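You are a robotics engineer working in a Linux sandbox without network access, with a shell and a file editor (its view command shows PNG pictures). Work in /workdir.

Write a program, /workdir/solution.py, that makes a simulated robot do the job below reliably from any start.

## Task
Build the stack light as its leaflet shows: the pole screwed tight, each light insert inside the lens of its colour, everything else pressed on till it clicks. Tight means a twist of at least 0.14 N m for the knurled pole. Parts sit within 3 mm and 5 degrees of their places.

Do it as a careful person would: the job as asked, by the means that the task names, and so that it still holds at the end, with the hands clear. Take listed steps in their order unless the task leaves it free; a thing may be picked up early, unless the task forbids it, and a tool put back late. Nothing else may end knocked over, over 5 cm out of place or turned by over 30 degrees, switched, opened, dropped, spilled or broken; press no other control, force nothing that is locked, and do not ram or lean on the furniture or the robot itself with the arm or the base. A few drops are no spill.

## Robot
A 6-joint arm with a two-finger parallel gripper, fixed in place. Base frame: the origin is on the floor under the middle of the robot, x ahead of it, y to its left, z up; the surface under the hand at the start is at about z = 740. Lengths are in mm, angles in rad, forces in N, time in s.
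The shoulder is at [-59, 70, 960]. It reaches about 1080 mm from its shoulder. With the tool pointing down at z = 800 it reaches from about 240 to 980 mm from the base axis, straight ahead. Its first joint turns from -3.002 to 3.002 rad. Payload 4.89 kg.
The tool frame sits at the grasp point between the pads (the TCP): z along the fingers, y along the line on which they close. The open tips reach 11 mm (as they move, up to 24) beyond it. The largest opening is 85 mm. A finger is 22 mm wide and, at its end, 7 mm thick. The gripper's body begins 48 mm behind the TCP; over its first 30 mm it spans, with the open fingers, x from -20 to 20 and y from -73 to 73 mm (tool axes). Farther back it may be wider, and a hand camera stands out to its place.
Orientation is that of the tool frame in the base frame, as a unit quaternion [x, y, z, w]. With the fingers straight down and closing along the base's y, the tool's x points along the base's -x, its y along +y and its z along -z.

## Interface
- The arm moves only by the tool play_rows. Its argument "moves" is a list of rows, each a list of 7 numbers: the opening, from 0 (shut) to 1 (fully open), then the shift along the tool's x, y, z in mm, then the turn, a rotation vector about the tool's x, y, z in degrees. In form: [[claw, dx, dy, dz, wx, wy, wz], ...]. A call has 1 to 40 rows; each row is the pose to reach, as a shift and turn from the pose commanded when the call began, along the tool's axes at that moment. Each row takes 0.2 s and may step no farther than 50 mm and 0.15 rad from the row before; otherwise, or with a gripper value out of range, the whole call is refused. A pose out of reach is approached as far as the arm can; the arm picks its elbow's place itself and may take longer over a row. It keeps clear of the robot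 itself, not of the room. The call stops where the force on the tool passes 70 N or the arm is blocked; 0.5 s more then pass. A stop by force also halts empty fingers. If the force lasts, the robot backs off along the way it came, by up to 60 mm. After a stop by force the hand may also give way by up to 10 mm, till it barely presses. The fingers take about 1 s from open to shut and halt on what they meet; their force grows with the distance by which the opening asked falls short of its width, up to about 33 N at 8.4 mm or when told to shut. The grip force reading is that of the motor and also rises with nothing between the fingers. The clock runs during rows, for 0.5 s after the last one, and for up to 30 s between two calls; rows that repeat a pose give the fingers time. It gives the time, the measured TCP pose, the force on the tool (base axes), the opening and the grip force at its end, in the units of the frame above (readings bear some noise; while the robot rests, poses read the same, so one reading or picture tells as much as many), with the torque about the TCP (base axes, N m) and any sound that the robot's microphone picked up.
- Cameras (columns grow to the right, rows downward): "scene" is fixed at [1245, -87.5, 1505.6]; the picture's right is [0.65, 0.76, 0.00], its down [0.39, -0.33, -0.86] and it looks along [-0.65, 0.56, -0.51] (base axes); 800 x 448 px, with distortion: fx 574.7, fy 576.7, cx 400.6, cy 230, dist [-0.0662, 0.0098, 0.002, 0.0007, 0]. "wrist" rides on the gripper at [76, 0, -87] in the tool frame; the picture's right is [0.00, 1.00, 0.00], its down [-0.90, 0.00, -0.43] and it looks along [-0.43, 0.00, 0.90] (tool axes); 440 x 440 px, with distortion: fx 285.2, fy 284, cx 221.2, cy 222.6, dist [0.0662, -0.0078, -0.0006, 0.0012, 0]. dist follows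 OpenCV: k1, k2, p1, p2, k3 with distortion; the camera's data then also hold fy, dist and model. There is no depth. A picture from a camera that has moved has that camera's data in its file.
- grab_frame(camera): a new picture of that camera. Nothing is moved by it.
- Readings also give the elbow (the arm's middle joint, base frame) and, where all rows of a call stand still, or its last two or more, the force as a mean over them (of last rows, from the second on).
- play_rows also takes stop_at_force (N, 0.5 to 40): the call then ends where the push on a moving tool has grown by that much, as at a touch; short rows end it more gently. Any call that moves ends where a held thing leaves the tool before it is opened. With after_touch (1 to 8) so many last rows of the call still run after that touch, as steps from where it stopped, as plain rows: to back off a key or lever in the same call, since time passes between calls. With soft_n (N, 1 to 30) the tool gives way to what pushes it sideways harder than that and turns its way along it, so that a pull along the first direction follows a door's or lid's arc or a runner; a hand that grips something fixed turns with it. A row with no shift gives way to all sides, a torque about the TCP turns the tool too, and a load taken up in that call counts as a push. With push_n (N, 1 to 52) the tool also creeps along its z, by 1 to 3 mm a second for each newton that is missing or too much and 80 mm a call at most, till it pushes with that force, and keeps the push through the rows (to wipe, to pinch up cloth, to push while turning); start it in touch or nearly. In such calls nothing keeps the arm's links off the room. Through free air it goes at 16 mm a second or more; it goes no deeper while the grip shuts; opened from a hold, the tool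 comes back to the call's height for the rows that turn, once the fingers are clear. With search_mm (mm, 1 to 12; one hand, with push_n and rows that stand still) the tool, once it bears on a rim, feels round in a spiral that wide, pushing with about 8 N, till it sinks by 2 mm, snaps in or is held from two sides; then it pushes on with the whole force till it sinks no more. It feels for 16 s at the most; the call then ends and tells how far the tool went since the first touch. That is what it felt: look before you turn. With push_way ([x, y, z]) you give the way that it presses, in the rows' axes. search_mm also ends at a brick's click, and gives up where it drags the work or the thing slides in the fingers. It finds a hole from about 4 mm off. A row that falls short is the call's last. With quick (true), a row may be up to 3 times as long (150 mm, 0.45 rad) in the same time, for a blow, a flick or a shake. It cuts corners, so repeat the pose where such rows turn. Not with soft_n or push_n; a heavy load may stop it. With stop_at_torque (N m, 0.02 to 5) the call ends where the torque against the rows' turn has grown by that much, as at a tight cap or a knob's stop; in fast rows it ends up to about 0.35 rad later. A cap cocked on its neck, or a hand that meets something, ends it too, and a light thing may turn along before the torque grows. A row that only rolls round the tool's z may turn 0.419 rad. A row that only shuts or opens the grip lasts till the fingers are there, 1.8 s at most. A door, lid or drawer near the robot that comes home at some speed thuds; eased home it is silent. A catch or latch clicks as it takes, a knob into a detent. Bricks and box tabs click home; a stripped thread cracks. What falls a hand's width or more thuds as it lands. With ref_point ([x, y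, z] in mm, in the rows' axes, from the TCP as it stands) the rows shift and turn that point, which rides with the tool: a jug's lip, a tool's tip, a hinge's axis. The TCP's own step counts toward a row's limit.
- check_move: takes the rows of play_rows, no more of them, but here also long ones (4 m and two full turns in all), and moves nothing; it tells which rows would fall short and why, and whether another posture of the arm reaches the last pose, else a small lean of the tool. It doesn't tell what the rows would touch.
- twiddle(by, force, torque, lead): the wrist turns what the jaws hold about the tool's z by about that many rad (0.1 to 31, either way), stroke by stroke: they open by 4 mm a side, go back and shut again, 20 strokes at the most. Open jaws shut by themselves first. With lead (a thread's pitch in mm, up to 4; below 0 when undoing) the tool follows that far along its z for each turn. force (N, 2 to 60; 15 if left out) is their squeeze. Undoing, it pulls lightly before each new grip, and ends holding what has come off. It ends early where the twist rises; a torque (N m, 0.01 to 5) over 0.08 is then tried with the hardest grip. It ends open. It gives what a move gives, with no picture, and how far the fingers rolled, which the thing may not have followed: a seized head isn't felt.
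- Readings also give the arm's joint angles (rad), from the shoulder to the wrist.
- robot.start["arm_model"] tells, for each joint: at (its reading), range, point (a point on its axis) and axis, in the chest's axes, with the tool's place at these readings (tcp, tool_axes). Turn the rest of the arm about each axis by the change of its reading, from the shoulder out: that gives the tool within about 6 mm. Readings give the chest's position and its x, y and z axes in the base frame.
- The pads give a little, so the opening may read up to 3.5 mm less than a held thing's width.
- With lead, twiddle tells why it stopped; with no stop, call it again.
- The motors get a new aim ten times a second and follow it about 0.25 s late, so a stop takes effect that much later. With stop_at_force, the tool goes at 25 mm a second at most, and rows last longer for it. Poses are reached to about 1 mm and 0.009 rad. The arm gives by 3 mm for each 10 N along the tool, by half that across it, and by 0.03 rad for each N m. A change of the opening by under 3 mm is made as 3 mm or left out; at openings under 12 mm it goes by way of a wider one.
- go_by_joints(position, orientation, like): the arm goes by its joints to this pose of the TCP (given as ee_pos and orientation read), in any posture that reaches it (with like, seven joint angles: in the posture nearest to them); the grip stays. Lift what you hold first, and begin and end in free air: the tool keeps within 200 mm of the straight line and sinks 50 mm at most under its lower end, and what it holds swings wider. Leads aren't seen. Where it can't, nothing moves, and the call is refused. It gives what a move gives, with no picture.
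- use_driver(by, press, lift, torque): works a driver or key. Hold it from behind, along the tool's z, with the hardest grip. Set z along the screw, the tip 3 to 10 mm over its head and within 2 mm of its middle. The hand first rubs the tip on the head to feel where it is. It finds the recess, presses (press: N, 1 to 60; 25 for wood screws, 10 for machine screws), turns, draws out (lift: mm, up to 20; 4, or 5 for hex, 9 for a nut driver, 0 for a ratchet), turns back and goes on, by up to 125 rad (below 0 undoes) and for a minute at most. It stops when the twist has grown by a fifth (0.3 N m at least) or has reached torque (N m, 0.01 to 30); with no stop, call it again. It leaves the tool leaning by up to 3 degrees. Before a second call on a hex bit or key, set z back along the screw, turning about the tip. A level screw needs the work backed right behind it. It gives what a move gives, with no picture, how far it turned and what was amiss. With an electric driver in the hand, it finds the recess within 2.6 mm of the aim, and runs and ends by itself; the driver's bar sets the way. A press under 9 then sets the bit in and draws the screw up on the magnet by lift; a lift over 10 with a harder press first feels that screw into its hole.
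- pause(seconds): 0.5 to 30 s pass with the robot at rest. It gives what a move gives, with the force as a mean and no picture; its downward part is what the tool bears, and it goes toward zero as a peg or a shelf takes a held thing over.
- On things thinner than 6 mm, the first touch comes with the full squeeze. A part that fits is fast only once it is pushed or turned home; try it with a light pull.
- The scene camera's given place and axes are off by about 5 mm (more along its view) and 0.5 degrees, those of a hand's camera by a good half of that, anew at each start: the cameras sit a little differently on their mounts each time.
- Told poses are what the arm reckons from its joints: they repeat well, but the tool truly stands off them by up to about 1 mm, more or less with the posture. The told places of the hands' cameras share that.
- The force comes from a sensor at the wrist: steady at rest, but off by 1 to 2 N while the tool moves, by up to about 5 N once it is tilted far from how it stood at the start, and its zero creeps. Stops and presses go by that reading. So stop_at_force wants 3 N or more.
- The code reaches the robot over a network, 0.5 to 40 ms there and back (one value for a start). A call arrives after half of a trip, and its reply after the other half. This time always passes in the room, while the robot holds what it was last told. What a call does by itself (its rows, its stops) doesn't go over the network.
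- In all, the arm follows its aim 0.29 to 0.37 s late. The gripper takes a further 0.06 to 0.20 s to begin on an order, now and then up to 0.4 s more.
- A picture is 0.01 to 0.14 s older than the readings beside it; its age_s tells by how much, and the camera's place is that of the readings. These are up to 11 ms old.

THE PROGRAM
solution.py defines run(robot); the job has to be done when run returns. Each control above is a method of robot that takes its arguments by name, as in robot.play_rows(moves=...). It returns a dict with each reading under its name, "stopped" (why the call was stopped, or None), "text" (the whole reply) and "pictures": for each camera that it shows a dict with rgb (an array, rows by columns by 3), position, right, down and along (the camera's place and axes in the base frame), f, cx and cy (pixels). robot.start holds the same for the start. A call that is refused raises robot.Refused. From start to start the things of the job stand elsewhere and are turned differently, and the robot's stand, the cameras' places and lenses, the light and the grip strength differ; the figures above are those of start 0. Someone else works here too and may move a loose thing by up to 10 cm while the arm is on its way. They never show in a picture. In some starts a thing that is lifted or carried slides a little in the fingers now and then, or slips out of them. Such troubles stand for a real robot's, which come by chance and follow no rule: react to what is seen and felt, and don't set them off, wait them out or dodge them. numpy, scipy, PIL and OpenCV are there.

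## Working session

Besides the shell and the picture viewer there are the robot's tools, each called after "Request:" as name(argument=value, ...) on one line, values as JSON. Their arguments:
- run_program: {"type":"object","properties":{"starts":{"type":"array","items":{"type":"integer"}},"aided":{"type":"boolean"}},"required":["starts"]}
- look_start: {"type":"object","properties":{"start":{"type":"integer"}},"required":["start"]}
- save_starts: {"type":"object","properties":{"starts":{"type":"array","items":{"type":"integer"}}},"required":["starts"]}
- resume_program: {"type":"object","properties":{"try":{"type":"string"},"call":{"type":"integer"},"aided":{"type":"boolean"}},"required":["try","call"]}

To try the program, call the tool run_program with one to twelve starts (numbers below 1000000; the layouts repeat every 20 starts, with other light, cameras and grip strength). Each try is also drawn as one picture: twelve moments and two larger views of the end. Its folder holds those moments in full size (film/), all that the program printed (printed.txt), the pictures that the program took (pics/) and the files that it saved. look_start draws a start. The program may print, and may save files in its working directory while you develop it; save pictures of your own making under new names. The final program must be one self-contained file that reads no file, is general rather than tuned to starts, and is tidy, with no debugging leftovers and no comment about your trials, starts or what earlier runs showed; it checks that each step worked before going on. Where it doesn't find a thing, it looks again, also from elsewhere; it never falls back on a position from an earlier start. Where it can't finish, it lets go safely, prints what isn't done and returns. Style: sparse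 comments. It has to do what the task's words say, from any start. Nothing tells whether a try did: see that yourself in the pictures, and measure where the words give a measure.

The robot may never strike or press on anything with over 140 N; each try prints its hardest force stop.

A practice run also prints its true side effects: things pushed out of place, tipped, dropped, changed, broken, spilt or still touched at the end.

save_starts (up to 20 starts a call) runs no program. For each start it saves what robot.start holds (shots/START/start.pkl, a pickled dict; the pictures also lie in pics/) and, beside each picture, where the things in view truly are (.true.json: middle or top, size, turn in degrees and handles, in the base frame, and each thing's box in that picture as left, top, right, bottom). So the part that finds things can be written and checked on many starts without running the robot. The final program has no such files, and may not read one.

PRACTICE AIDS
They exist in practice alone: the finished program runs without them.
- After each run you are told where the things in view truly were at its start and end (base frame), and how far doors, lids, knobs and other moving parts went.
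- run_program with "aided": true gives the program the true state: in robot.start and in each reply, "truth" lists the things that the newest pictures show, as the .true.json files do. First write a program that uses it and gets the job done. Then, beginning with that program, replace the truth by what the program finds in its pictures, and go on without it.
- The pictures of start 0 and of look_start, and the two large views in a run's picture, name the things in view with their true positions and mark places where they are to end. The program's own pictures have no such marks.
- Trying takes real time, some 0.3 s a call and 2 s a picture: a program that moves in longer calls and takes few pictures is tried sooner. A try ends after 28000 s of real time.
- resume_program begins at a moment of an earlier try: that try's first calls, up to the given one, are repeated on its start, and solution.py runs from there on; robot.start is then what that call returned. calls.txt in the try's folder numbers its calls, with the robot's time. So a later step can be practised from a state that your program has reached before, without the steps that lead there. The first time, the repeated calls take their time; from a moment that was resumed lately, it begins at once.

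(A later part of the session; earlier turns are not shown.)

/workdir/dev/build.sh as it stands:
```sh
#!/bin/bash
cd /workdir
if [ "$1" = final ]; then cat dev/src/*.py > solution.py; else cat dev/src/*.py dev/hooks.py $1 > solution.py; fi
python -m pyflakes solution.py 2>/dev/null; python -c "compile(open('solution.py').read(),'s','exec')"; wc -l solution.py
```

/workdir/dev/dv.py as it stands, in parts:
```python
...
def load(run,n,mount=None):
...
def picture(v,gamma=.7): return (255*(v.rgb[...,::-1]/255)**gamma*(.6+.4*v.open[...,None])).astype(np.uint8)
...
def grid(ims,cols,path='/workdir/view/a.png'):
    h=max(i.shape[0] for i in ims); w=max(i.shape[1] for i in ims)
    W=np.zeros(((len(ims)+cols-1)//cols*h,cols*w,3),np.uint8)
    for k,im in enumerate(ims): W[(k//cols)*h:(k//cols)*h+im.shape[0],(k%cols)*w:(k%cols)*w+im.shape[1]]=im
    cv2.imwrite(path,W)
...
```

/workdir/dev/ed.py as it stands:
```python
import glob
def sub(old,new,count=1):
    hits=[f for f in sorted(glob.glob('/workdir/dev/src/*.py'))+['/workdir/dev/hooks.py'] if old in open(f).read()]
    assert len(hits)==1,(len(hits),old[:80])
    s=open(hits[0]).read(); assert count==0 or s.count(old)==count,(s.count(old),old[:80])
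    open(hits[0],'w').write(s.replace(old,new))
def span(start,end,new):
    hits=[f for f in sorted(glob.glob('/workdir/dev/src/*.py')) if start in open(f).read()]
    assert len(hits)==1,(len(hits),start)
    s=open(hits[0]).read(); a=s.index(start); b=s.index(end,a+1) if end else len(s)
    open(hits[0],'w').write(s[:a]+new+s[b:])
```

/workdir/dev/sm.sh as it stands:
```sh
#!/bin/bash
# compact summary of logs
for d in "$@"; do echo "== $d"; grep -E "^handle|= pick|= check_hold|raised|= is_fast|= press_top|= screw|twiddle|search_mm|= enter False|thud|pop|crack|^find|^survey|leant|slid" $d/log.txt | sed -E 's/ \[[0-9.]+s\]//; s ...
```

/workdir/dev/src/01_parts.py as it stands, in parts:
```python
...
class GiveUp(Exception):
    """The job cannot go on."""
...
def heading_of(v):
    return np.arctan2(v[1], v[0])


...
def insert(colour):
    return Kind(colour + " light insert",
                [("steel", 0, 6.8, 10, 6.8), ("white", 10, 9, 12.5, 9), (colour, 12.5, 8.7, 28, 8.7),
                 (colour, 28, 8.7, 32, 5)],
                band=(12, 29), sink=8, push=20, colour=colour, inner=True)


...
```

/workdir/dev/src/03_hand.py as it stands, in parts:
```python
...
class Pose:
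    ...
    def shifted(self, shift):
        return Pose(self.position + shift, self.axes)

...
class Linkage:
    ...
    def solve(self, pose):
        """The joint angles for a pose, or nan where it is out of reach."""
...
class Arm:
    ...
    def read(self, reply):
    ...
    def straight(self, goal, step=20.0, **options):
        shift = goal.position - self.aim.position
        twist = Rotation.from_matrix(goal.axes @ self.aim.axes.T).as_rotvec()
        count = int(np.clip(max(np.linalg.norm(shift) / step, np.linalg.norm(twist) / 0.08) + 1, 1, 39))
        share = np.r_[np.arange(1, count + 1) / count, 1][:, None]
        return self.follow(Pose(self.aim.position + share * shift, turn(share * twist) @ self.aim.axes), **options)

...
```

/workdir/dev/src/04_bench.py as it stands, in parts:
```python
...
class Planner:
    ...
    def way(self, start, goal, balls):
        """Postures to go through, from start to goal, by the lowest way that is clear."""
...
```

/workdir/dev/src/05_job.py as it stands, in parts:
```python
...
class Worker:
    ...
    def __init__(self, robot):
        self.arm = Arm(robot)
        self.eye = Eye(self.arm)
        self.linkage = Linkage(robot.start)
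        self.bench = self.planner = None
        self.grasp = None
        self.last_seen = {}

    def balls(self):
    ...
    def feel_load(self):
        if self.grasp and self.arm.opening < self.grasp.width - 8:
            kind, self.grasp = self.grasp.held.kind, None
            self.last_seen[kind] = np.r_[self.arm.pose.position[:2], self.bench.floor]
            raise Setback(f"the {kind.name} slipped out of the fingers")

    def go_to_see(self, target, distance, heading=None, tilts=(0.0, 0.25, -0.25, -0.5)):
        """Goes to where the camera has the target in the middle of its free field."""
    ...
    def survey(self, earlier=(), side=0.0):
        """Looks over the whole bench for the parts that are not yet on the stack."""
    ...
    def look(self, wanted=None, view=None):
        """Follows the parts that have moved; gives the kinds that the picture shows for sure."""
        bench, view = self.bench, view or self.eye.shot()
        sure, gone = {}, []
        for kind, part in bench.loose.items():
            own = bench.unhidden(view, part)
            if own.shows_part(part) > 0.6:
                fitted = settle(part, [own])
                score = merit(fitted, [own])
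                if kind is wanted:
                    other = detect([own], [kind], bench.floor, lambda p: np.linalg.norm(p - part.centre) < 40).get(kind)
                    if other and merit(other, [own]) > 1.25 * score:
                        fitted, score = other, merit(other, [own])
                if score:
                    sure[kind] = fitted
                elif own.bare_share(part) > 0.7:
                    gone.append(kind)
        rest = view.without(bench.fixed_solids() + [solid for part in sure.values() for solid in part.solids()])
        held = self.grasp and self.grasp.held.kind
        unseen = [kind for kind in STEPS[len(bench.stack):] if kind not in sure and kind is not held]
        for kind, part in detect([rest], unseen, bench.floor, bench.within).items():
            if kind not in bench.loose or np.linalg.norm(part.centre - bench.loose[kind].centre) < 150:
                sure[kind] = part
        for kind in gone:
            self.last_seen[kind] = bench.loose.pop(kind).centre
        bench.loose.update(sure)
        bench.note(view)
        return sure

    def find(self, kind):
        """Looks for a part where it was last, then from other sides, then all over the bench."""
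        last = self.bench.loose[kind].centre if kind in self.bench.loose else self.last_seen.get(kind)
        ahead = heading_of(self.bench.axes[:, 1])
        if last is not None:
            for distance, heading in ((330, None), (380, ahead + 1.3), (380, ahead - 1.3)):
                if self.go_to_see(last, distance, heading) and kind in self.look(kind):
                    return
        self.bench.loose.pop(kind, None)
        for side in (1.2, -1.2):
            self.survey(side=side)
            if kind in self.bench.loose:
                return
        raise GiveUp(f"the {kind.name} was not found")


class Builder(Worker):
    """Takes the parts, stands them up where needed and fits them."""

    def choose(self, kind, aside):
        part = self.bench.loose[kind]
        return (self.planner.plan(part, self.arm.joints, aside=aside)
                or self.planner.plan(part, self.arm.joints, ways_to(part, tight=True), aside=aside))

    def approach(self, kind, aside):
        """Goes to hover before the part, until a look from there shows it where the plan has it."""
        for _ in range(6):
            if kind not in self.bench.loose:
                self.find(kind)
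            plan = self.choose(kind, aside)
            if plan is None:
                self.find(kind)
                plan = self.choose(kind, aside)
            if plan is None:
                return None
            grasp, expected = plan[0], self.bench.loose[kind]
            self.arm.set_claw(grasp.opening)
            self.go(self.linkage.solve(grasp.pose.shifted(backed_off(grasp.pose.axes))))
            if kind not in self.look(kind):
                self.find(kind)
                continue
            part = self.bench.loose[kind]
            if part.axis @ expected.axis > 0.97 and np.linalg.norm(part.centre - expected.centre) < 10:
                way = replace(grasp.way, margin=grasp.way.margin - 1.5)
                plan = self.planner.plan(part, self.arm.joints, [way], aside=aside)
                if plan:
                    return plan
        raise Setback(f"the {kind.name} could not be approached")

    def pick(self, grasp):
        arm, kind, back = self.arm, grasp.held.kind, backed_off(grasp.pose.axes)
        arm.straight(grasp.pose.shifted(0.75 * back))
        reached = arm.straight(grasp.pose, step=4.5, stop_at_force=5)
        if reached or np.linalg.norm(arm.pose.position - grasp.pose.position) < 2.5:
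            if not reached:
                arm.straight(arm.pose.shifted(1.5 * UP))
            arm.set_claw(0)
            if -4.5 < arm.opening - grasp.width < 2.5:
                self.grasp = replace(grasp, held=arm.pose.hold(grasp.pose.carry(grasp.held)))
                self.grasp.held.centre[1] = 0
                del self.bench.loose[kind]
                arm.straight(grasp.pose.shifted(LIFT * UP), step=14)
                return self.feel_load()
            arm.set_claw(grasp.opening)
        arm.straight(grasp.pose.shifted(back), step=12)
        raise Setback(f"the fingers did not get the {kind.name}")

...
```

```bash
cd /workdir && cat > dev/moves.py <<'EOF'
import sys,glob,pickle,numpy as np
for d in sys.argv[1:]:
    last={}; print('==',d)
    for f in sorted(glob.glob(d+'/shot*.pkl')):
        s=pickle.load(open(f,'rb'))
        for t in s['truth'] or []:
            c=np.array(t['centre']); n=t['name']
            if 'cup' in n: continue
            if n in last and np.linalg.norm(c-last[n][0])>4 and c[2]<775 and last[n][0][2]<775: print('  ',n,last[n][0],'shot',last[n][1],'->',c,'shot',f[-7:-4],'tilt',t['tilt'])
            last[n]=(c,f[-7:-4])
EOF
python dev/moves.py runs/013_*; grep -B8 -A16 -m1 'pick raised' runs/013_start1/log.txt | cut -c1-200; grep -A12 -m1 'pick raised' runs/013_start0/log.txt | cut -c1-200; python - <<'EOF'
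exec(open('dev/dv.py').read())
ims=[picture(load('runs/013_start0',22)),picture(load('runs/013_start0',23)),picture(load('runs/013_start3',29))]
grid(ims,3)
EOF
```

```text
== runs/013_start0
   black terminal base [266. 656. 761.] shot 022 -> [295. 609. 761.] shot 023 tilt 0
== runs/013_start1
   black terminal base [463. 584. 761.] shot 025 -> [442. 506. 761.] shot 026 tilt 0
== runs/013_start2
== runs/013_start3
   orange lens [443. 593. 766.] shot 013 -> [442. 521. 766.] shot 014 tilt 0
  = approach (G(P[463.  583.5 767.8] h-45 t0.00 w46 c-0.6), None, None)  [1.2s]
pick G(P[463.  583.5 767.8] h-45 t0.00 w46 c-0.6)
   #125 rows2  t 308.1 p [463.7 583.4 824.4] F [ 0.4  0.1 -0.2] M [0.0, 0.05, -0.05] w 60.8 0.0  
   #126 rows14 {'stop_at_force': 5} t 311.6 p [463.  583.  767.3] F [0.7 0.5 0.3] M [-0.06, 0.11, -0.03] w 60.8 0.1  
      miss [-0.  -0.5 -0.5] [ 0.3 -0.2 -0.2]
   #127 rows1  t 313.3 p [463.  583.  767.4] F [0.7 0.3 0.1] M [-0.04, 0.1, -0.02] w 0.0 24.2  
   #128 rows1  t 314.9 p [463.  583.  767.4] F [0.7 0.3 0.1] M [-0.09, 0.08, -0.02] w 60.5 0.1  
   #129 rows8  t 317.2 p [462.9 583.4 843.1] F [ 0.3  0.3 -0.3] M [-0.03, 0.06, -0.04] w 60.5 0.1  
   pick raised Setback('the fingers did not get the terminal base')
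   handle raised Setback('the fingers did not get the terminal base')
handle terminal base False
approach terminal base False
   #130 rows1  t 318.3 p [462.9 583.4 842.8] F [ 0.5  0.6 -0.3] M [-0.04, 0.08, -0.04] w 60.5 0.0  
look terminal base
   #132 shot 26
  = look <orange lens up [466.1 671.3 766. ] h0 err [0.1 0.3 0. ] tilt 0> <orange light insert side [536.5 520.2 749. ] h-44 err [ 0.5 -0.8  0. ] tilt 90>  [1.2s]
find terminal base
   #133 rows6  t 322.4 p [442.3 604.4 988.1] F [ 0.8  0.5 -0.3] M [-0.05, 0.1, -0.04] w 60.5 0.1  
look terminal base
   #135 shot 27
  = look <orange lens up [466.  670.9 766. ] h0 err [ 0.  -0.1  0. ] tilt 0> <green lens up [333.7 506.1 766. ] h0 err [-0.3  0.1  0. ] tilt 0> <orange light insert side [536.2 520.8 749. ] h-45 err [
  = find   [1.0s]
   #136 rows1  t 325.4 p [442.4 604.3 987.7] F [ 0.6  0.7 -0.4] M [-0.08, 0.09, -0.04] w 60.5 0.1  
   #137 rows7  t 327.4 p [442.3 506.  843. ] F [ 0.   0.3 -0.5] M [-0.01, -0.01, -0.02] w 60.5 0.0  
look terminal base
   pick raised Setback('the fingers did not get the terminal base')
   handle raised Setback('the fingers did not get the terminal base')
handle terminal base False
approach terminal base False
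   #117 rows1  t 298.8 p [266.  654.6 842.6] F [-0.1 -0.5 -0.7] M [0.12, -0.02, 0.02] w 60.5 0.0  
   #118 rows3  t 300.1 p [266.  654.6 842.6] F [-0.2 -0.7 -0.8] M [0.11, -0.04, 0.02] w 60.5 0.1  
look terminal base
   #120 shot 23
  = look <green light insert side [341. 556. 749.] h173 err [ 1. -0.  0.] tilt 90> <terminal base up [295.1 608.9 761. ] h0 err [ 0.1 -0.1  0. ] tilt 0>  [1.5s]
   #121 rows1  t 303.6 p [266.  654.6 842.6] F [-0.1 -0.6 -0.7] M [0.11, -0.03, 0.02] w 60.5 0.1  
   #122 rows7  t 305.7 p [295.1 609.  842.5] F [ 0.6 -0.3 -0.9] M [0.04, 0.06, 0.02] w 60.5 0.2  
look terminal base
   #124 shot 24
```

View /workdir/view/a.png

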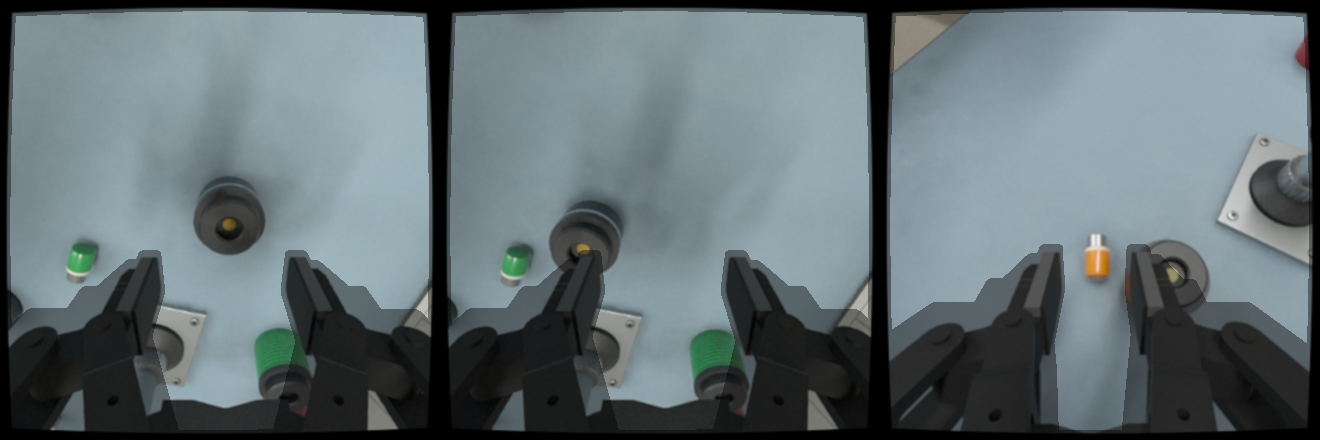

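```bash
cd /workdir && cat > /tmp/e.py <<'EOF'
import sys; sys.path.insert(0,'dev')
from ed import *
sub('''        self.last_seen = {}
''','''        self.lost = {}          # where each part that has gone from its place was last
''')
sub('''            self.last_seen[kind] = np.r_[self.arm.pose.position[:2], self.bench.floor]
''','''            self.lost[kind] = np.r_[self.arm.pose.position[:2], self.bench.floor]
''')
sub('''            self.last_seen[kind] = bench.loose.pop(kind).centre
        bench.loose.update(sure)
''','''            self.lost[kind] = bench.loose.pop(kind).centre
        bench.loose.update(sure)
        self.lost = {kind: place for kind, place in self.lost.items() if kind not in sure}
''')
span('''    def find(self, kind):''','class Builder(Worker):','''    def look_round(self, kind, place):
        """Looks at a place from up to three sides, until the part shows."""
        ahead = heading_of(self.bench.axes[:, 1])
        return any(self.go_to_see(place, distance, heading) and kind in self.look(kind)
                   for distance, heading in ((340, None), (380, ahead + 1.3), (380, ahead - 1.3)))

    def find(self, kind):
        """Looks for a part where it was last, then all over the bench."""
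        last = self.bench.loose[kind].centre if kind in self.bench.loose else self.lost.get(kind)
        if last is not None and self.look_round(kind, last):
            return
        self.bench.loose.pop(kind, None)
        self.lost.pop(kind, None)
        for side in (1.2, -1.2):
            self.survey(side=side)
            if kind in self.bench.loose:
                return
        raise GiveUp(f"the {kind.name} was not found")

    def find_lost(self, wanted):
        """Finds the wanted part and any other that has gone from its place, as that may now be in the way."""
        while self.lost or wanted not in self.bench.loose:
            if wanted not in self.bench.loose:
                self.find(wanted)
            else:
                self.look_round(*self.lost.popitem())


''')
sub('''            if kind not in self.bench.loose:
                self.find(kind)
            plan = self.choose(kind, aside)
''','''            self.find_lost(kind)
            plan = self.choose(kind, aside)
''')
sub('''            part = self.bench.loose[kind]
            if part.axis @ expected.axis > 0.97 and np.linalg.norm(part.centre - expected.centre) < 10:
''','''            part = self.bench.loose[kind]
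            if part.axis @ expected.axis > 0.97 and np.linalg.norm(part.centre - expected.centre) < 10 and not self.lost:
''')
sub('''        arm.straight(grasp.pose.shifted(back), step=12)
        raise Setback''','''        elif self.misses.get(kind):
            self.planner.barred.append(self.linkage.solve(grasp.pose))
        self.misses[kind] = True
        arm.straight(grasp.pose.shifted(back), step=12)
        self.find(kind)
        raise Setback''')
sub('''        self.grasp = None
        self.lost = {}''','''        self.grasp = None
        self.misses = {}
        self.lost = {}''')
EOF
python /tmp/e.py && dev/build.sh && sed -i 's/|twiddle|/|/' dev/sm.sh
```

```text
1637 solution.py
```

Request:
run_program(starts=[3,4,5,6,7,8,9,10], aided=true)

```text
start 3: the program ran to its end; ended at 698 s after 355 calls; force stops 0; side effects: none; picture: runs/014_start3/film.png
truly, at the start (base frame, mm): knurled pole middle [491.0, 674.0, 754.0], turned -134.0 degrees; black terminal base middle [272.0, 715.0, 761.0], turned 154.0 degrees; green light insert middle [421.0, 694.0, 749.0], turned 92.0 degrees; green lens middle [607.0, 536.0, 766.0], turned 62.0 degrees; orange light insert middle [443.0, 471.0, 749.0], turned -150.0 degrees; orange lens middle [443.0, 593.0, 766.0], turned 16.0 degrees; red light insert middle [570.0, 748.0, 749.0], turned -29.0 degrees; red lens middle [137.0, 561.0, 766.0], turned -2.0 degrees; black top cover middle [36.0, 743.0, 748.0], turned -168.0 degrees; black thumb nut middle [-38.0, 545.0, 747.0], turned -90.0 degrees; brass cup holder middle [-100.0, 515.0, 763.0], turned -90.0 degrees; brass cup holder middle [-100.0, 570.0, 763.0], turned -90.0 degrees; red suction cup middle [-90.0, 625.0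, 755.0], turned -90.0 degrees; brass cup holder middle [-160.0, 515.0, 763.0], turned -90.0 degrees; brass cup holder middle [-160.0, 570.0, 763.0], turned -90.0 degrees; red suction cup middle [-155.0, 625.0, 755.0], turned -90.0 degrees
truly, at the end (base frame, mm): knurled pole middle [320.0, 575.0, 788.0], turned 74.0 degrees; black terminal base middle [320.0, 575.0, 825.0], turned 139.0 degrees; green lens middle [320.0, 575.0, 862.0], turned 76.0 degrees; orange lens middle [320.0, 575.0, 904.0], turned 18.0 degrees; red lens middle [320.0, 575.0, 947.0], turned -15.0 degrees; black top cover middle [320.0, 575.0, 971.0], turned 162.0 degrees
calls 355 shots 45 time 697.5 cpu 41

start 4: the program ran to its end; ended at 754 s after 372 calls; force stops 0; side effects: none; picture: runs/014_start4/film.png
truly, at the start (base frame, mm): knurled pole middle [279.0, 589.0, 754.0], turned 36.0 degrees; black terminal base middle [-50.0, 803.0, 761.0], turned -139.0 degrees; green light insert middle [375.0, 822.0, 749.0], turned -68.0 degrees; green lens middle [524.0, 527.0, 766.0], turned 31.0 degrees; orange light insert middle [155.0, 823.0, 749.0], turned -17.0 degrees; orange lens middle [283.0, 854.0, 766.0], turned -131.0 degrees; red light insert middle [177.0, 892.0, 749.0], turned -59.0 degrees; red lens middle [475.0, 661.0, 766.0], turned 15.0 degrees; black top cover middle [40.0, 811.0, 748.0], turned 44.0 degrees; black thumb nut middle [-88.0, 695.0, 747.0], turned -90.0 degrees; brass cup holder middle [-150.0, 665.0, 763.0], turned -90.0 degrees; brass cup holder middle [-150.0, 720.0, 763.0], turned -90.0 degrees; brass cup holder middle [-210.0, 665.0, 763.0], turned -90.0 degrees; red suction cup middle [-140.0, 775.0, 755.0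], turned -90.0 degrees
truly, at the end (base frame, mm): knurled pole middle [270.0, 725.0, 788.0], turned 96.0 degrees; black terminal base middle [270.0, 725.0, 825.0], turned -169.0 degrees; green lens middle [270.0, 725.0, 862.0], turned 60.0 degrees; orange lens middle [270.0, 725.0, 904.0], turned -126.0 degrees; red lens middle [270.0, 725.0, 947.0], turned 30.0 degrees; black top cover middle [270.0, 725.0, 971.0], turned 29.0 degrees
calls 372 shots 43 time 753.7 cpu 38

start 5: the program ran to its end; ended at 772 s after 386 calls; force stops 0; side effects: none; picture: runs/014_start5/film.png
truly, at the start (base frame, mm): knurled pole middle [674.0, 701.0, 754.0], turned 87.0 degrees; black terminal base middle [370.0, 689.0, 761.0], turned -59.0 degrees; green light insert middle [302.0, 547.0, 749.0], turned -131.0 degrees; green lens middle [515.0, 532.0, 766.0], turned 118.0 degrees; orange light insert middle [436.0, 614.0, 749.0], turned 57.0 degrees; orange lens middle [238.0, 595.0, 766.0], turned 103.0 degrees; red light insert middle [80.0, 740.0, 749.0], turned -12.0 degrees; red lens middle [342.0, 477.0, 766.0], turned -16.0 degrees; black top cover middle [190.0, 695.0, 748.0], turned 170.0 degrees; black thumb nut middle [12.0, 545.0, 747.0], turned -90.0 degrees; brass cup holder middle [-50.0, 515.0, 763.0], turned -90.0 degrees; brass cup holder middle [-50.0, 570.0, 763.0], turned -90.0 degrees; red suction cup middle [-40.0, 625.0, 755.0], turned -90.0 degrees; brass cup holder middle [-110.0, 515.0, 763.0], turned -90.0 degrees; brass cup holder middle [-110.0, 570.0, 763.0], turned -90.0 degrees; red suction cup middle [-105.0, 625.0, 755.0], turned -90.0 degrees
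truly, at the end (base frame, mm): knurled pole middle [370.0, 575.0, 788.0], turned 19.0 degrees; black terminal base middle [370.0, 575.0, 825.0], turned -59.0 degrees; green lens middle [370.0, 575.0, 862.0], turned 133.0 degrees; orange lens middle [370.0, 575.0, 904.0], turned 90.0 degrees; red lens middle [370.0, 575.0, 946.0], turned -12.0 degrees; black top cover middle [370.0, 575.0, 971.0], turned 154.0 degrees
Trying again: there is no clear way.
calls 386 shots 48 time 772.1 cpu 51

start 6: the program ran to its end; ended at 710 s after 351 calls; force stops 0; side effects: none; picture: runs/014_start6/film.png
truly, at the start (base frame, mm): knurled pole middle [580.0, 718.0, 754.0], turned 162.0 degrees; black terminal base middle [230.0, 537.0, 761.0], turned -106.0 degrees; green light insert middle [222.0, 731.0, 749.0], turned -24.0 degrees; green lens middle [433.0, 760.0, 766.0], turned -16.0 degrees; orange light insert middle [605.0, 618.0, 749.0], turned 149.0 degrees; orange lens middle [172.0, 620.0, 766.0], turned -45.0 degrees; red light insert middle [297.0, 529.0, 749.0], turned 103.0 degrees; red lens middle [465.0, 630.0, 766.0], turned 180.0 degrees; black top cover middle [92.0, 653.0, 748.0], turned -132.0 degrees; brass cup holder middle [-160.0, 565.0, 763.0], turned -90.0 degrees; brass cup holder middle [-100.0, 565.0, 763.0], turned -90.0 degrees; brass cup holder middle [-160.0, 620.0, 763.0], turned -90.0 degrees; brass cup holder middle [-100.0, 620.0, 763.0], turned -90.0 degrees; red suction cup middle [-155.0, 675.0, 755.0], turned -90.0 degrees; black thumb nut middle [-38.0, 595.0, 747.0], turned -90.0 degrees; red suction cup middle [-90.0, 675.0, 755.0], turned -90.0 degrees
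truly, at the end (base frame, mm): knurled pole middle [320.0, 625.0, 788.0], turned 5.0 degrees; black terminal base middle [320.0, 625.0, 825.0], turned -106.0 degrees; green lens middle [320.0, 625.0, 863.0], turned -14.0 degrees; orange lens middle [320.0, 625.0, 906.0], turned -57.0 degrees; red lens middle [320.0, 625.0, 948.0], turned -164.0 degrees; black top cover middle [320.0, 625.0, 972.0], turned -148.0 degrees
Trying again: there is no clear way.
calls 351 shots 43 time 710.4 cpu 50

start 7: the program ran to its end; ended at 894 s after 442 calls; force stops 0; side effects: none; picture: runs/014_start7/film.png
truly, at the start (base frame, mm): knurled pole middle [171.0, 758.0, 754.0], turned -22.0 degrees; black terminal base middle [336.0, 859.0, 761.0], turned -57.0 degrees; green light insert middle [82.0, 787.0, 749.0], turned -57.0 degrees; green lens middle [622.0, 693.0, 766.0], turned -68.0 degrees; orange light insert middle [636.0, 853.0, 749.0], turned -39.0 degrees; orange lens middle [254.0, 814.0, 766.0], turned 174.0 degrees; red light insert middle [4.0, 650.0, 749.0], turned 12.0 degrees; red lens middle [436.0, 811.0, 766.0], turned 61.0 degrees; black top cover middle [149.0, 585.0, 748.0], turned -64.0 degrees
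truly, at the end (base frame, mm): knurled pole middle [320.0, 725.0, 788.0], turned -29.0 degrees; black terminal base middle [320.0, 725.0, 825.0], turned -23.0 degrees; green lens middle [320.0, 725.0, 862.0], turned -52.0 degrees; orange lens middle [320.0, 725.0, 904.0], turned 175.0 degrees; red lens middle [320.0, 725.0, 946.0], turned 61.0 degrees; black top cover middle [320.0, 725.0, 971.0], turned -79.0 degrees
Trying again: the fingers did not get the terminal base.
Trying again: there is no clear way.
Trying again: there is no clear way.
calls 442 shots 53 time 894.3 cpu 58

start 8: the program ran to its end; ended at 709 s after 351 calls; force stops 0; side effects: none; picture: runs/014_start8/film.png
truly, at the start (base frame, mm): knurled pole middle [455.0, 552.0, 754.0], turned -30.0 degrees; black terminal base middle [40.0, 787.0, 761.0], turned -111.0 degrees; green light insert middle [359.0, 544.0, 749.0], turned -175.0 degrees; green lens middle [533.0, 800.0, 766.0], turned -86.0 degrees; orange light insert middle [363.0, 788.0, 749.0], turned -57.0 degrees; orange lens middle [461.0, 764.0, 766.0], turned 137.0 degrees; red light insert middle [263.0, 712.0, 749.0], turned 89.0 degrees; red lens middle [287.0, 823.0, 766.0], turned 60.0 degrees; black top cover middle [180.0, 742.0, 748.0], turned -144.0 degrees
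truly, at the end (base frame, mm): knurled pole middle [370.0, 675.0, 788.0], turned 10.0 degrees; black terminal base middle [370.0, 675.0, 825.0], turned -141.0 degrees; green lens middle [370.0, 675.0, 862.0], turned -132.0 degrees; orange lens middle [370.0, 675.0, 904.0], turned 135.0 degrees; red lens middle [370.0, 675.0, 946.0], turned 43.0 degrees; black top cover middle [370.0, 675.0, 971.0], turned -160.0 degrees
!! 302 {'the forearm leant on something, up to 7 N': ''}
!! 303 {'the forearm leant on something, up to 8 N': ''}
calls 351 shots 44 time 709.0 cpu 43

start 9: the program ran to its end; ended at 994 s after 585 calls; force stops 0; side effects: none; picture: runs/014_start9/film.png
truly, at the start (base frame, mm): knurled pole middle [505.0, 646.0, 754.0], turned 171.0 degrees; black terminal base middle [295.0, 485.0, 761.0], turned -24.0 degrees; green light insert middle [405.0, 731.0, 749.0], turned -139.0 degrees; green lens middle [385.0, 433.0, 766.0], turned 27.0 degrees; orange light insert middle [709.0, 471.0, 749.0], turned -141.0 degrees; orange lens middle [606.0, 516.0, 766.0], turned -22.0 degrees; red light insert middle [793.0, 379.0, 749.0], turned 108.0 degrees; red lens middle [365.0, 531.0, 766.0], turned 17.0 degrees; black top cover middle [241.0, 594.0, 748.0], turned -122.0 degrees; black thumb nut middle [217.0, 766.0, 747.0], turned -135.0 degrees
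truly, at the end (base frame, mm): knurled pole middle [491.0, 534.0, 788.0], turned 50.0 degrees; black terminal base middle [491.0, 534.0, 825.0], turned -37.0 degrees; green lens middle [491.0, 534.0, 862.0], turned 29.0 degrees; orange lens middle [491.0, 534.0, 904.0], turned -22.0 degrees; red lens middle [491.0, 534.0, 947.0], turned 2.0 degrees; black top cover middle [491.0, 534.0, 971.0], turned -138.0 degrees
Trying again: there is no clear way.
Trying again: the green light insert could not be approached.
Trying again: the green light insert could not be approached.
Trying again: the green light insert could not be approached.
Trying again: the green light insert could not be approached.
Trying again: the green light insert could not be approached.
calls 585 shots 111 time 993.8 cpu 128

start 10: the program ran to its end; ended at 817 s after 408 calls; force stops 0; side effects: none; picture: runs/014_start10/film.png
truly, at the start (base frame, mm): knurled pole middle [456.0, 578.0, 754.0], turned 164.0 degrees; black terminal base middle [209.0, 664.0, 761.0], turned 145.0 degrees; green light insert middle [197.0, 775.0, 749.0], turned 170.0 degrees; green lens middle [262.0, 754.0, 766.0], turned 68.0 degrees; orange light insert middle [406.0, 497.0, 749.0], turned 143.0 degrees; orange lens middle [436.0, 824.0, 766.0], turned 174.0 degrees; red light insert middle [494.0, 749.0, 749.0], turned 5.0 degrees; red lens middle [448.0, 692.0, 766.0], turned 151.0 degrees; black top cover middle [64.0, 709.0, 748.0], turned 164.0 degrees
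truly, at the end (base frame, mm): knurled pole middle [320.0, 675.0, 788.0], turned -140.0 degrees; black terminal base middle [320.0, 675.0, 825.0], turned 131.0 degrees; green lens middle [320.0, 675.0, 862.0], turned 68.0 degrees; orange lens middle [320.0, 675.0, 904.0], turned 174.0 degrees; red lens middle [320.0, 675.0, 946.0], turned 148.0 degrees; black top cover middle [320.0, 675.0, 971.0], turned 150.0 degrees
Trying again: there is no clear way.
calls 408 shots 49 time 817.1 cpu 51
```

```bash
cd /workdir; python dev/moves.py runs/014_*; cat > dev/odd.py <<'EOF'
import sys,re,numpy as np
for d in sys.argv[1:]:
    L=open(d+'/log.txt').read().split('\n'); out=[]; cur=''
    for i,l in enumerate(L):
        if l.startswith('handle'): cur=l[7:].replace('light insert','ins').replace(' False','')
        m=re.search(r'= (check_hold|pick).*upright (\S+) err \[(.*?)\] tilt (\d+)',l)
        if m:
            e=np.array(m[3].split(),float); t=int(m[4])
            if np.abs(e).max()>1.6 or not (t<3 or 87<t<100): out.append(f'{cur}: {m[1]} u{m[2]} err {e} tilt {t} (line {i})')
        if re.search(r"is_fast False|= press_top|screw False|search_mm|enter False|thud|'pop|crack|leant|slid|^survey$|^survey [-0-9]|^put_back|left",l) or ('raised' in l and not re.match(r'\s*(handle|fit) raised',l)): out.append(f'{cur}: {l.strip()[:150]} (line {i})')
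    r=[float(x) for x in re.findall(r"'fingers rolled': ([-0-9.]+)",'\n'.join(L))]
    print('==',d,'rolled',r,'snaps',sum("'snap'" in l for l in L)); 
    for o in out[:14]: print('    ',o)
EOF
python dev/odd.py runs/013_* runs/014_*
```

```text
== runs/014_start10
   red lens [448. 692. 766.] shot 037 -> [432. 771. 766.] shot 038 tilt 0
== runs/014_start3
== runs/014_start4
== runs/014_start5
== runs/014_start6
== runs/014_start7
   black terminal base [336. 859. 761.] shot 020 -> [412. 863. 761.] shot 021 tilt 0
== runs/014_start8
== runs/014_start9
== runs/013_start0 rolled [17.453, 1.449] snaps 8
     red ins True: check_hold u-174.2 err [0.2 0.4 0.1] tilt 101 (line 50)
     terminal base: pick raised Setback('the fingers did not get the terminal base') (line 180)
== runs/013_start1 rolled [17.977, 0.663] snaps 8
     terminal base: pick raised Setback('the fingers did not get the terminal base') (line 199)
     green lens: #215 rows8 {'push_n': 8, 'search_mm': 4} t 464.5 p [369.2 624.8 871. ] F [-0.9 -0.1  6.7] M [-0.05, 0.02, -0.02] w 45.5 33.0 stopped in row 8: it sank (line 353)
     green lens: = is_fast False  [0.0s] (line 361)
     green lens: = press_top -0.13638071523087092  [0.0s] (line 372)
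     red ins: = is_fast False  [0.0s] (line 556)
     red ins: = press_top -0.03638071523084818  [0.0s] (line 567)
== runs/013_start2 rolled [16.93, 1.868] snaps 8
     terminal base: check_hold u-0.2 err [ 0.1  0.1 -2. ] tilt 1 (line 127)
     red lens: = is_fast False  [0.0s] (line 480)
     red lens: = press_top -0.4363507712697583  [0.0s] (line 491)
     top cover: = is_fast False  [0.0s] (line 531)
     top cover: = press_top -0.23635077126971282  [0.0s] (line 542)
== runs/013_start3 rolled [16.581, 2.217] snaps 3
     green ins: pick u-41.3 err [ 0.2 -2.2 -0.1] tilt 90 (line 199)
     orange ins: pick raised Setback('the fingers did not get the orange light insert') (line 311)
     orange ins: pick raised Setback('the fingers did not get the orange light insert') (line 326)
     orange ins: pick raised Setback('the fingers did not get the orange light insert') (line 341)
     orange ins: pick raised Setback('the fingers did not get the orange light insert') (line 356)
     orange ins: pick raised Setback('the fingers did not get the orange light insert') (line 371)
     orange ins: pick raised Setback('the fingers did not get the orange light insert') (line 386)
     orange ins: pick raised Setback('the fingers did not get the orange light insert') (line 400)
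     orange ins: pick raised Setback('the fingers did not get the orange light insert') (line 415)
     orange ins: pick raised Setback('the fingers did not get the orange light insert') (line 429)
     orange ins: pick raised Setback('the fingers did not get the orange light insert') (line 444)
     orange ins: pick raised Setback('the fingers did not get the orange light insert') (line 458)
     orange ins: pick raised Setback('the fingers did not get the orange light insert') (line 473)
== runs/014_start10 rolled [17.802, 0.663] snaps 8
     knurled pole: put raised Setback('there is no clear way') (line 77)
     knurled pole: put_back (line 79)
     terminal base: #110 rows8 {'push_n': 8, 'search_mm': 4} t 273.9 p [320.6 675.3 832.9] F [-0.3 -2.6  4.8] M [0.09, 0.07, -0.01] w 46.0 34.3 stopped in row 8: it sank  (line 167)
     terminal base: = is_fast False  [0.0s] (line 175)
     terminal base: = press_top -0.13634605301990632  [0.0s] (line 186)
     orange lens: = is_fast False  [0.0s] (line 475)
     orange lens: = press_top 0.1636539469800482  [0.0s] (line 486)
     top cover: #393 rows8 {'push_n': 8, 'search_mm': 4} t 788.5 p [320.5 675.2 988.4] F [ 0.1 -1.4  5.8] M [0.16, 0.01, 0.0] w 46.0 34.2 stopped in row 8: it sank an (line 674)
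     top cover: = is_fast False  [0.0s] (line 682)
     top cover: = press_top 0.06365394698002547  [0.0s] (line 693)
== runs/014_start3 rolled [18.5, 0.14] snaps 8
     red ins: pick u57.3 err [-0.5 -2.   0.4] tilt 90 (line 474)
== runs/014_start4 rolled [15.708, 3.246] snaps 8
     terminal base: = is_fast False  [0.0s] (line 139)
     terminal base: = press_top -0.9363174031784638  [0.0s] (line 150)
     green lens: = is_fast False  [0.0s] (line 293)
     green lens: = press_top -0.9363174031784638  [0.0s] (line 304)
     orange lens: = is_fast False  [0.0s] (line 415)
     orange lens: = press_top -0.836317403178441  [0.0s] (line 426)
     red ins: = is_fast False  [0.0s] (line 526)
     red ins: = press_top -0.9363174031784638  [0.0s] (line 537)
     top cover: = press_top -0.7363174031784183  [0.0s] (line 631)
== runs/014_start5 rolled [17.977, 0.663] snaps 8
     knurled pole: put raised Setback('there is no clear way') (line 111)
     knurled pole: put_back (line 113)
     green ins: pick u0.0 err [-1.4  0.5  2. ] tilt 0 (line 262)
     green ins: check_hold u0.0 err [-1.4  0.5  2.6] tilt 0 (line 268)
     green lens: check_hold u0.0 err [-0.7  0.9  3.1] tilt 0 (line 308)
     orange ins: check_hold u57.4 err [-1.3  1.7  0.7] tilt 0 (line 380)
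     red ins: pick u90.1 err [-1.7  0.7 -0.4] tilt 91 (line 494)
     red ins: check_hold u90.1 err [-2.1  0.2  0. ] tilt 91 (line 499)
     red ins: pick u57.3 err [-2.   0.6 -0.8] tilt 90 (line 524)
     red ins: check_hold u57.3 err [-1.6 -0.6  0.5] tilt 3 (line 529)
     red lens: pick u0.0 err [-0.9  0.5  4.6] tilt 0 (line 595)
     red lens: check_hold u0.0 err [-0.5  0.8  5.2] tilt 0 (line 601)
     red lens: = is_fast False  [0.0s] (line 614)
     red lens: = press_top -0.036434454214031575  [0.0s] (line 625)
== runs/014_start6 rolled [18.151, 0.506] snaps 8
     green ins: put raised Setback('there is no clear way') (line 196)
     green ins: put_back (line 198)
     green ins: #153 rows8 {'push_n': 8, 'search_mm': 4} t 360.1 p [320.2 624.2 875.8] F [-0.2 -1.2  7.9] M [0.08, 0.05, -0.02] w 17.7 29.3 stopped in row 8: it sank  (line 243)
     green ins: = is_fast False  [0.0s] (line 251)
     green ins: = press_top 0.16354005808830152  [0.0s] (line 262)
     green lens: = is_fast False  [0.0s] (line 306)
     green lens: = press_top -0.03645994191163027  [0.0s] (line 317)
     top cover: #342 rows8 {'push_n': 8, 'search_mm': 4} t 695.2 p [320.4 624.9 987.9] F [ 0.3 -1.   6.7] M [0.03, 0.09, -0.03] w 45.5 28.5 stopped in row 8: it sank  (line 583)
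     top cover: #349 rows1  t 706.4 p [321.3 624.8 981.1] F [ 0.6 -0.3  0.7] M [0.09, 0.08, -0.02] w 60.0 0.0  {'heard': 'pop'} (line 592)
== runs/014_start7 rolled [17.104, 1.396] snaps 8
     terminal base: pick raised Setback('the fingers did not get the terminal base') (line 156)
     terminal base: = is_fast False  [0.0s] (line 222)
     terminal base: = press_top -0.6363549916783313  [0.0s] (line 233)
     green ins: put raised Setback('there is no clear way') (line 284)
     green ins: put_back (line 286)
     green ins: check_hold u57.2 err [-0.6 -0.8  1.7] tilt 1 (line 293)
     green lens: = is_fast False  [0.0s] (line 378)
     green lens: = press_top -0.23635499167835405  [0.0s] (line 389)
     orange ins: = is_fast False  [0.0s] (line 494)
     orange ins: = press_top -0.13635499167833132  [0.0s] (line 505)
     orange lens: = is_fast False  [0.0s] (line 544)
     orange lens: = press_top -0.03635499167830858  [0.0s] (line 555)
     red ins: put raised Setback('there is no clear way') (line 608)
     red ins: put_back (line 610)
== runs/014_start8 rolled [17.977, 0.646] snaps 9
     knurled pole: pick u58.2 err [1.7 0.5 0.8] tilt 97 (line 44)
     red lens: #302 rows14 {'stop_at_force': 5} t 620.3 p [287.3 823.5 773.8] F [0.  0.2 0.6] M [-0.03, 0.0, 0.0] w 59.5 0.1  {'the forearm leant on something, up to (line 516)
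     red lens: #303 rows1  t 622.3 p [287.5 823.6 774. ] F [0.5 0.2 2.8] M [0.19, -0.03, -0.02] w 45.6 39.4  {'the forearm leant on something, up to 8 N': ''} (line 518)
     red lens: #315 rows3  t 643.2 p [371.  676.2 954.3] F [-0.2  1.2 -1.1] M [0.2, -0.03, 0.0] w 45.6 38.9  {'heard': 'pop'} (line 537)
     red lens: = is_fast False  [0.0s] (line 539)
     red lens: = press_top -0.13635081852680742  [0.0s] (line 550)
== runs/014_start9 rolled [18.5, 0.14] snaps 8
     knurled pole: put raised Setback('there is no clear way') (line 47)
     knurled pole: put_back (line 49)
     knurled pole: put raised Setback('there is no clear way') (line 51)
     green ins: approach raised Setback('the green light insert could not be approached') (line 223)
     green ins: approach raised Setback('the green light insert could not be approached') (line 293)
     green ins: approach raised Setback('the green light insert could not be approached') (line 363)
     green ins: approach raised Setback('the green light insert could not be approached') (line 433)
     green ins: approach raised Setback('the green light insert could not be approached') (line 503)
     green ins: #389 rows8 {'push_n': 8, 'search_mm': 4} t 656.9 p [491.5 532.4 876.1] F [-2.1 -1.1  7.7] M [0.09, -0.08, 0.0] w 18.0 27.7 stopped in row 8: it sank a (line 639)
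```

```bash
cd /workdir && c() { sed -n "$2p" runs/$1/log.txt | sed -E "s/stopped in row ([0-9]+): the force.*/STOP \1/; s/\{'stopped in row.*//" | cut -c1-190; echo; }; c 014_start6 578,595; c 014_start6 296,318; c 014_start8 528,551
```

```text
   #339 rows2  t 687.9 p [ 318.8  624.5 1020. ] F [ 0.5 -0.3  0.3] M [0.06, 0.06, -0.01] w 45.5 28.1  
enter top cover P[319.4 624.5 986.2] h-255 t0.00
   #340 rows7 {'stop_at_force': 5} t 690.0 p [319.3 624.4 999.8] F [ 0.4 -0.4  0.3] M [0.07, 0.05, -0.02] w 45.5 28.4  
      miss [-0.1 -0.1  0.6] [ 0.3 -0.4  0.2]
   #341 rows9 {'stop_at_force': 5} t 691.7 p [319.4 624.4 993.9] F [ 0.1 -0.4 -0.2] M [0.08, 0.02, -0.03] w 45.5 28.5 STOP 6
      miss [-0.  -0.1  9.7] [ 0.3 -0.4  0.2]
   #342 rows8 {'push_n': 8, 'search_mm': 4} t 695.2 p [320.4 624.9 987.9] F [ 0.3 -1.   6.7] M [0.03, 0.09, -0.03] w 45.5 28.5 stopped in row 8: it sank and bears again, or is held from two 
   #343 rows8 {'push_n': 1} t 697.4 p [320.4 625.1 987.9] F [-0.1 -1.4  0.8] M [0.04, 0.1, -0.02] w 45.5 28.3  
  = enter True  [0.0s]
   #344 rows8 {'push_n': 32} t 699.6 p [320.4 625.5 982. ] F [-2.1 -3.6 23.4] M [-0.05, 0.27, 0.04] w 46.0 28.6  {'heard': 'snap'}
   #345 rows8 {'push_n': 1} t 701.9 p [320.5 625.1 982.1] F [-1.6 -1.4  5. ] M [0.21, 0.13, 0.02] w 46.0 28.1  
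is_fast
   #347 rows3  t 704.2 p [320.4 625.2 982.1] F [-0.  -0.4  0.4] M [0.17, 0.04, 0.02] w 46.0 28.6  
   #348 rows2  t 705.2 p [320.4 625.2 982.1] F [ 0.  -0.6  2.6] M [0.14, 0.04, 0.01] w 46.0 28.8  
  = is_fast True  [0.0s]
   #349 rows1  t 706.4 p [321.3 624.8 981.1] F [ 0.6 -0.3  0.7] M [0.09, 0.08, -0.02] w 60.0 0.0  {'heard': 'pop'}
   #350 rows6  t 708.3 p [ 319.8  625.  1039.4] F [ 0.5 -0.3 -0.7] M [0.07, 0.07, -0.02] w 60.0 0.1  
  = mount   [0.2s]

enter green lens P[319.3 624.8 869.5] h75 t0.00
   #184 rows13 {'stop_at_force': 5} t 415.7 p [318.9 624.3 882.2] F [-0.2  0.   0.2] M [0.0, -0.04, 0.01] w 46.0 27.9  
      miss [-0.4 -0.5 -0.3] [0.4 0.1 0. ]
   #185 rows9 {'stop_at_force': 5} t 417.9 p [319.4 624.9 870.8] F [-0.3  0.   0.2] M [0.03, -0.09, -0.01] w 46.0 28.6 STOP 8
      miss [0.1 0.1 3.3] [-0.2  0.2  0. ]
  = enter True  [0.0s]
   #186 rows8 {'push_n': 32} t 420.2 p [320.  625.8 856.4] F [-1.4 -1.6 18.9] M [0.01, 0.01, 0.01] w 46.0 29.1  {'heard': 'snap'}
   #187 rows8 {'push_n': 1} t 422.4 p [319.9 625.8 856.5] F [0.6 1.9 3.7] M [0.21, -0.13, 0.01] w 46.0 28.2  
is_fast
   #189 rows3  t 424.7 p [319.9 625.8 856.5] F [ 1.3  3.1 -1.6] M [0.2, -0.15, 0.01] w 46.0 28.7  
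   #190 rows2  t 425.7 p [319.9 625.8 856.5] F [1.1 3.  0.5] M [0.17, -0.15, 0.0] w 46.0 28.1  
  = is_fast False  [0.0s]
   #191 rows1  t 426.9 p [319.3 624.8 856. ] F [0.2 0.4 0.6] M [0.05, -0.02, 0.0] w 60.0 0.2  
   #192 rows9  t 429.4 p [319.  624.3 947.3] F [ 0.1 -0.4 -0.7] M [0.07, 0.01, -0.02] w 60.0 0.1  
press_top green lens [ 0.  0. 58.]
   #193 rows3  t 430.6 p [318.7 624.4 969.7] F [-0.2 -0.4 -0.3] M [0.06, -0.04, -0.02] w 60.0 0.1  
   #194 rows1  t 432.5 p [318.7 624.4 969.7] F [-0.2 -0.3 -0.2] M [0.05, -0.03, -0.02] w 0.0 23.3  
   #195 rows32 {'stop_at_force': 4} t 439.3 p [319.1 625.3 912.2] F [-0.1  0.   1.2] M [0.02, 0.0, 0.01] w 0.0 21.8 STOP 32
      miss [-0.2  0.5  3. ] [ 0.2 -0.1 -0. ]
   #196 rows8 {'push_n': 40} t 441.6 p [319.4 625.7 912.1] F [-3.3 -4.8 32.6] M [-0.37, 0.22, 0.0] w 0.0 19.0  
   #197 rows8 {'push_n': 1} t 443.8 p [319.4 625.6 912.2] F [-0.4 -0.5  6.3] M [-0.01, 0.02, 0.0] w 0.0 23.2  
   #198 rows6  t 445.6 p [318.8 624.7 970.2] F [ 0.  -0.1 -0.3] M [0.04, -0.01, -0.02] w 0.0 23.6  
  = press_top -0.03645994191163027  [0.0s]

   #309 rows2  t 630.6 p [ 370.1  675.  1011.7] F [-0.7  0.   0. ] M [-0.01, -0.08, 0.0] w 45.6 38.8  
enter red lens P[370.3 674.9 954. ] h75 t-0.00
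   #310 rows13 {'stop_at_force': 5} t 633.9 p [370.5 674.9 967.3] F [ 0.3 -0.7  0.6] M [0.1, 0.05, 0.01] w 45.6 39.1  
      miss [ 0.2 -0.   0.3] [-0.2 -0.   0.2]
   #311 rows9 {'stop_at_force': 5} t 636.4 p [370.5 675.3 956.1] F [ 0.1 -0.1  1.2] M [0.01, 0.04, 0.01] w 45.6 38.8 STOP 9
      miss [0.2 0.4 4.1] [-0.  -0.1 -0.3]
  = enter True  [0.0s]
   #312 rows8 {'push_n': 32} t 638.7 p [370.7 675.8 952.6] F [-1.7 -1.4 23.7] M [0.07, 0.15, 0.06] w 45.6 39.0  {'heard': 'snap'}
   #313 rows8 {'push_n': 1} t 641.0 p [370.5 676.1 952.7] F [-0.4  0.3  5.2] M [0.35, -0.07, 0.07] w 45.6 38.3  
is_fast
   #315 rows3  t 643.2 p [371.  676.2 954.3] F [-0.2  1.2 -1.1] M [0.2, -0.03, 0.0] w 45.6 38.9  {'heard': 'pop'}
   #316 rows2  t 644.3 p [370.6 676.  953.9] F [1.  1.4 1.4] M [0.27, -0.1, -0.02] w 45.6 38.8  
  = is_fast False  [0.0s]
   #317 rows1  t 645.6 p [371.2 675.4 953.1] F [0.2 0.1 0.7] M [0.02, 0.02, 0.0] w 59.3 0.1  
   #318 rows8  t 647.9 p [ 370.5  674.9 1031.8] F [-0.3 -0.3  0. ] M [0.04, -0.05, 0.0] w 59.3 0.0  
press_top red lens [ 0.  0. 58.]
   #319 rows3  t 649.2 p [ 370.1  674.4 1054.2] F [-0.7  0.6  0.5] M [-0.09, -0.09, -0.02] w 59.3 0.0  
   #320 rows1  t 650.9 p [ 370.1  674.4 1054.1] F [-0.6  0.4  0.4] M [-0.06, -0.08, -0.02] w 0.0 32.3  
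   #321 rows32 {'stop_at_force': 4} t 657.8 p [370.6 674.8 997.1] F [-0.2 -0.1  1.8] M [-0.01, -0.02, 0.01] w 0.0 32.3 STOP 32
      miss [0.4 0.1 3.9] [-0.1 -0.3 -0.1]
   #322 rows8 {'push_n': 40} t 660.1 p [371.1 674.9 995.8] F [-1.4 -2.9 30.5] M [-0.37, 0.12, 0.02] w 0.0 30.2  {'heard': 'snap'}
   #323 rows8 {'push_n': 1} t 662.4 p [371.1 674.7 996.1] F [-0.6 -1.3  7.6] M [0.1, 0.0, 0.01] w 0.0 32.4  
   #324 rows6  t 664.3 p [ 369.9  674.9 1053.8] F [-0.3 -0.5 -0.2] M [0.08, -0.04, -0.01] w 0.0 32.6  
  = press_top -0.13635081852680742  [0.0s]
```

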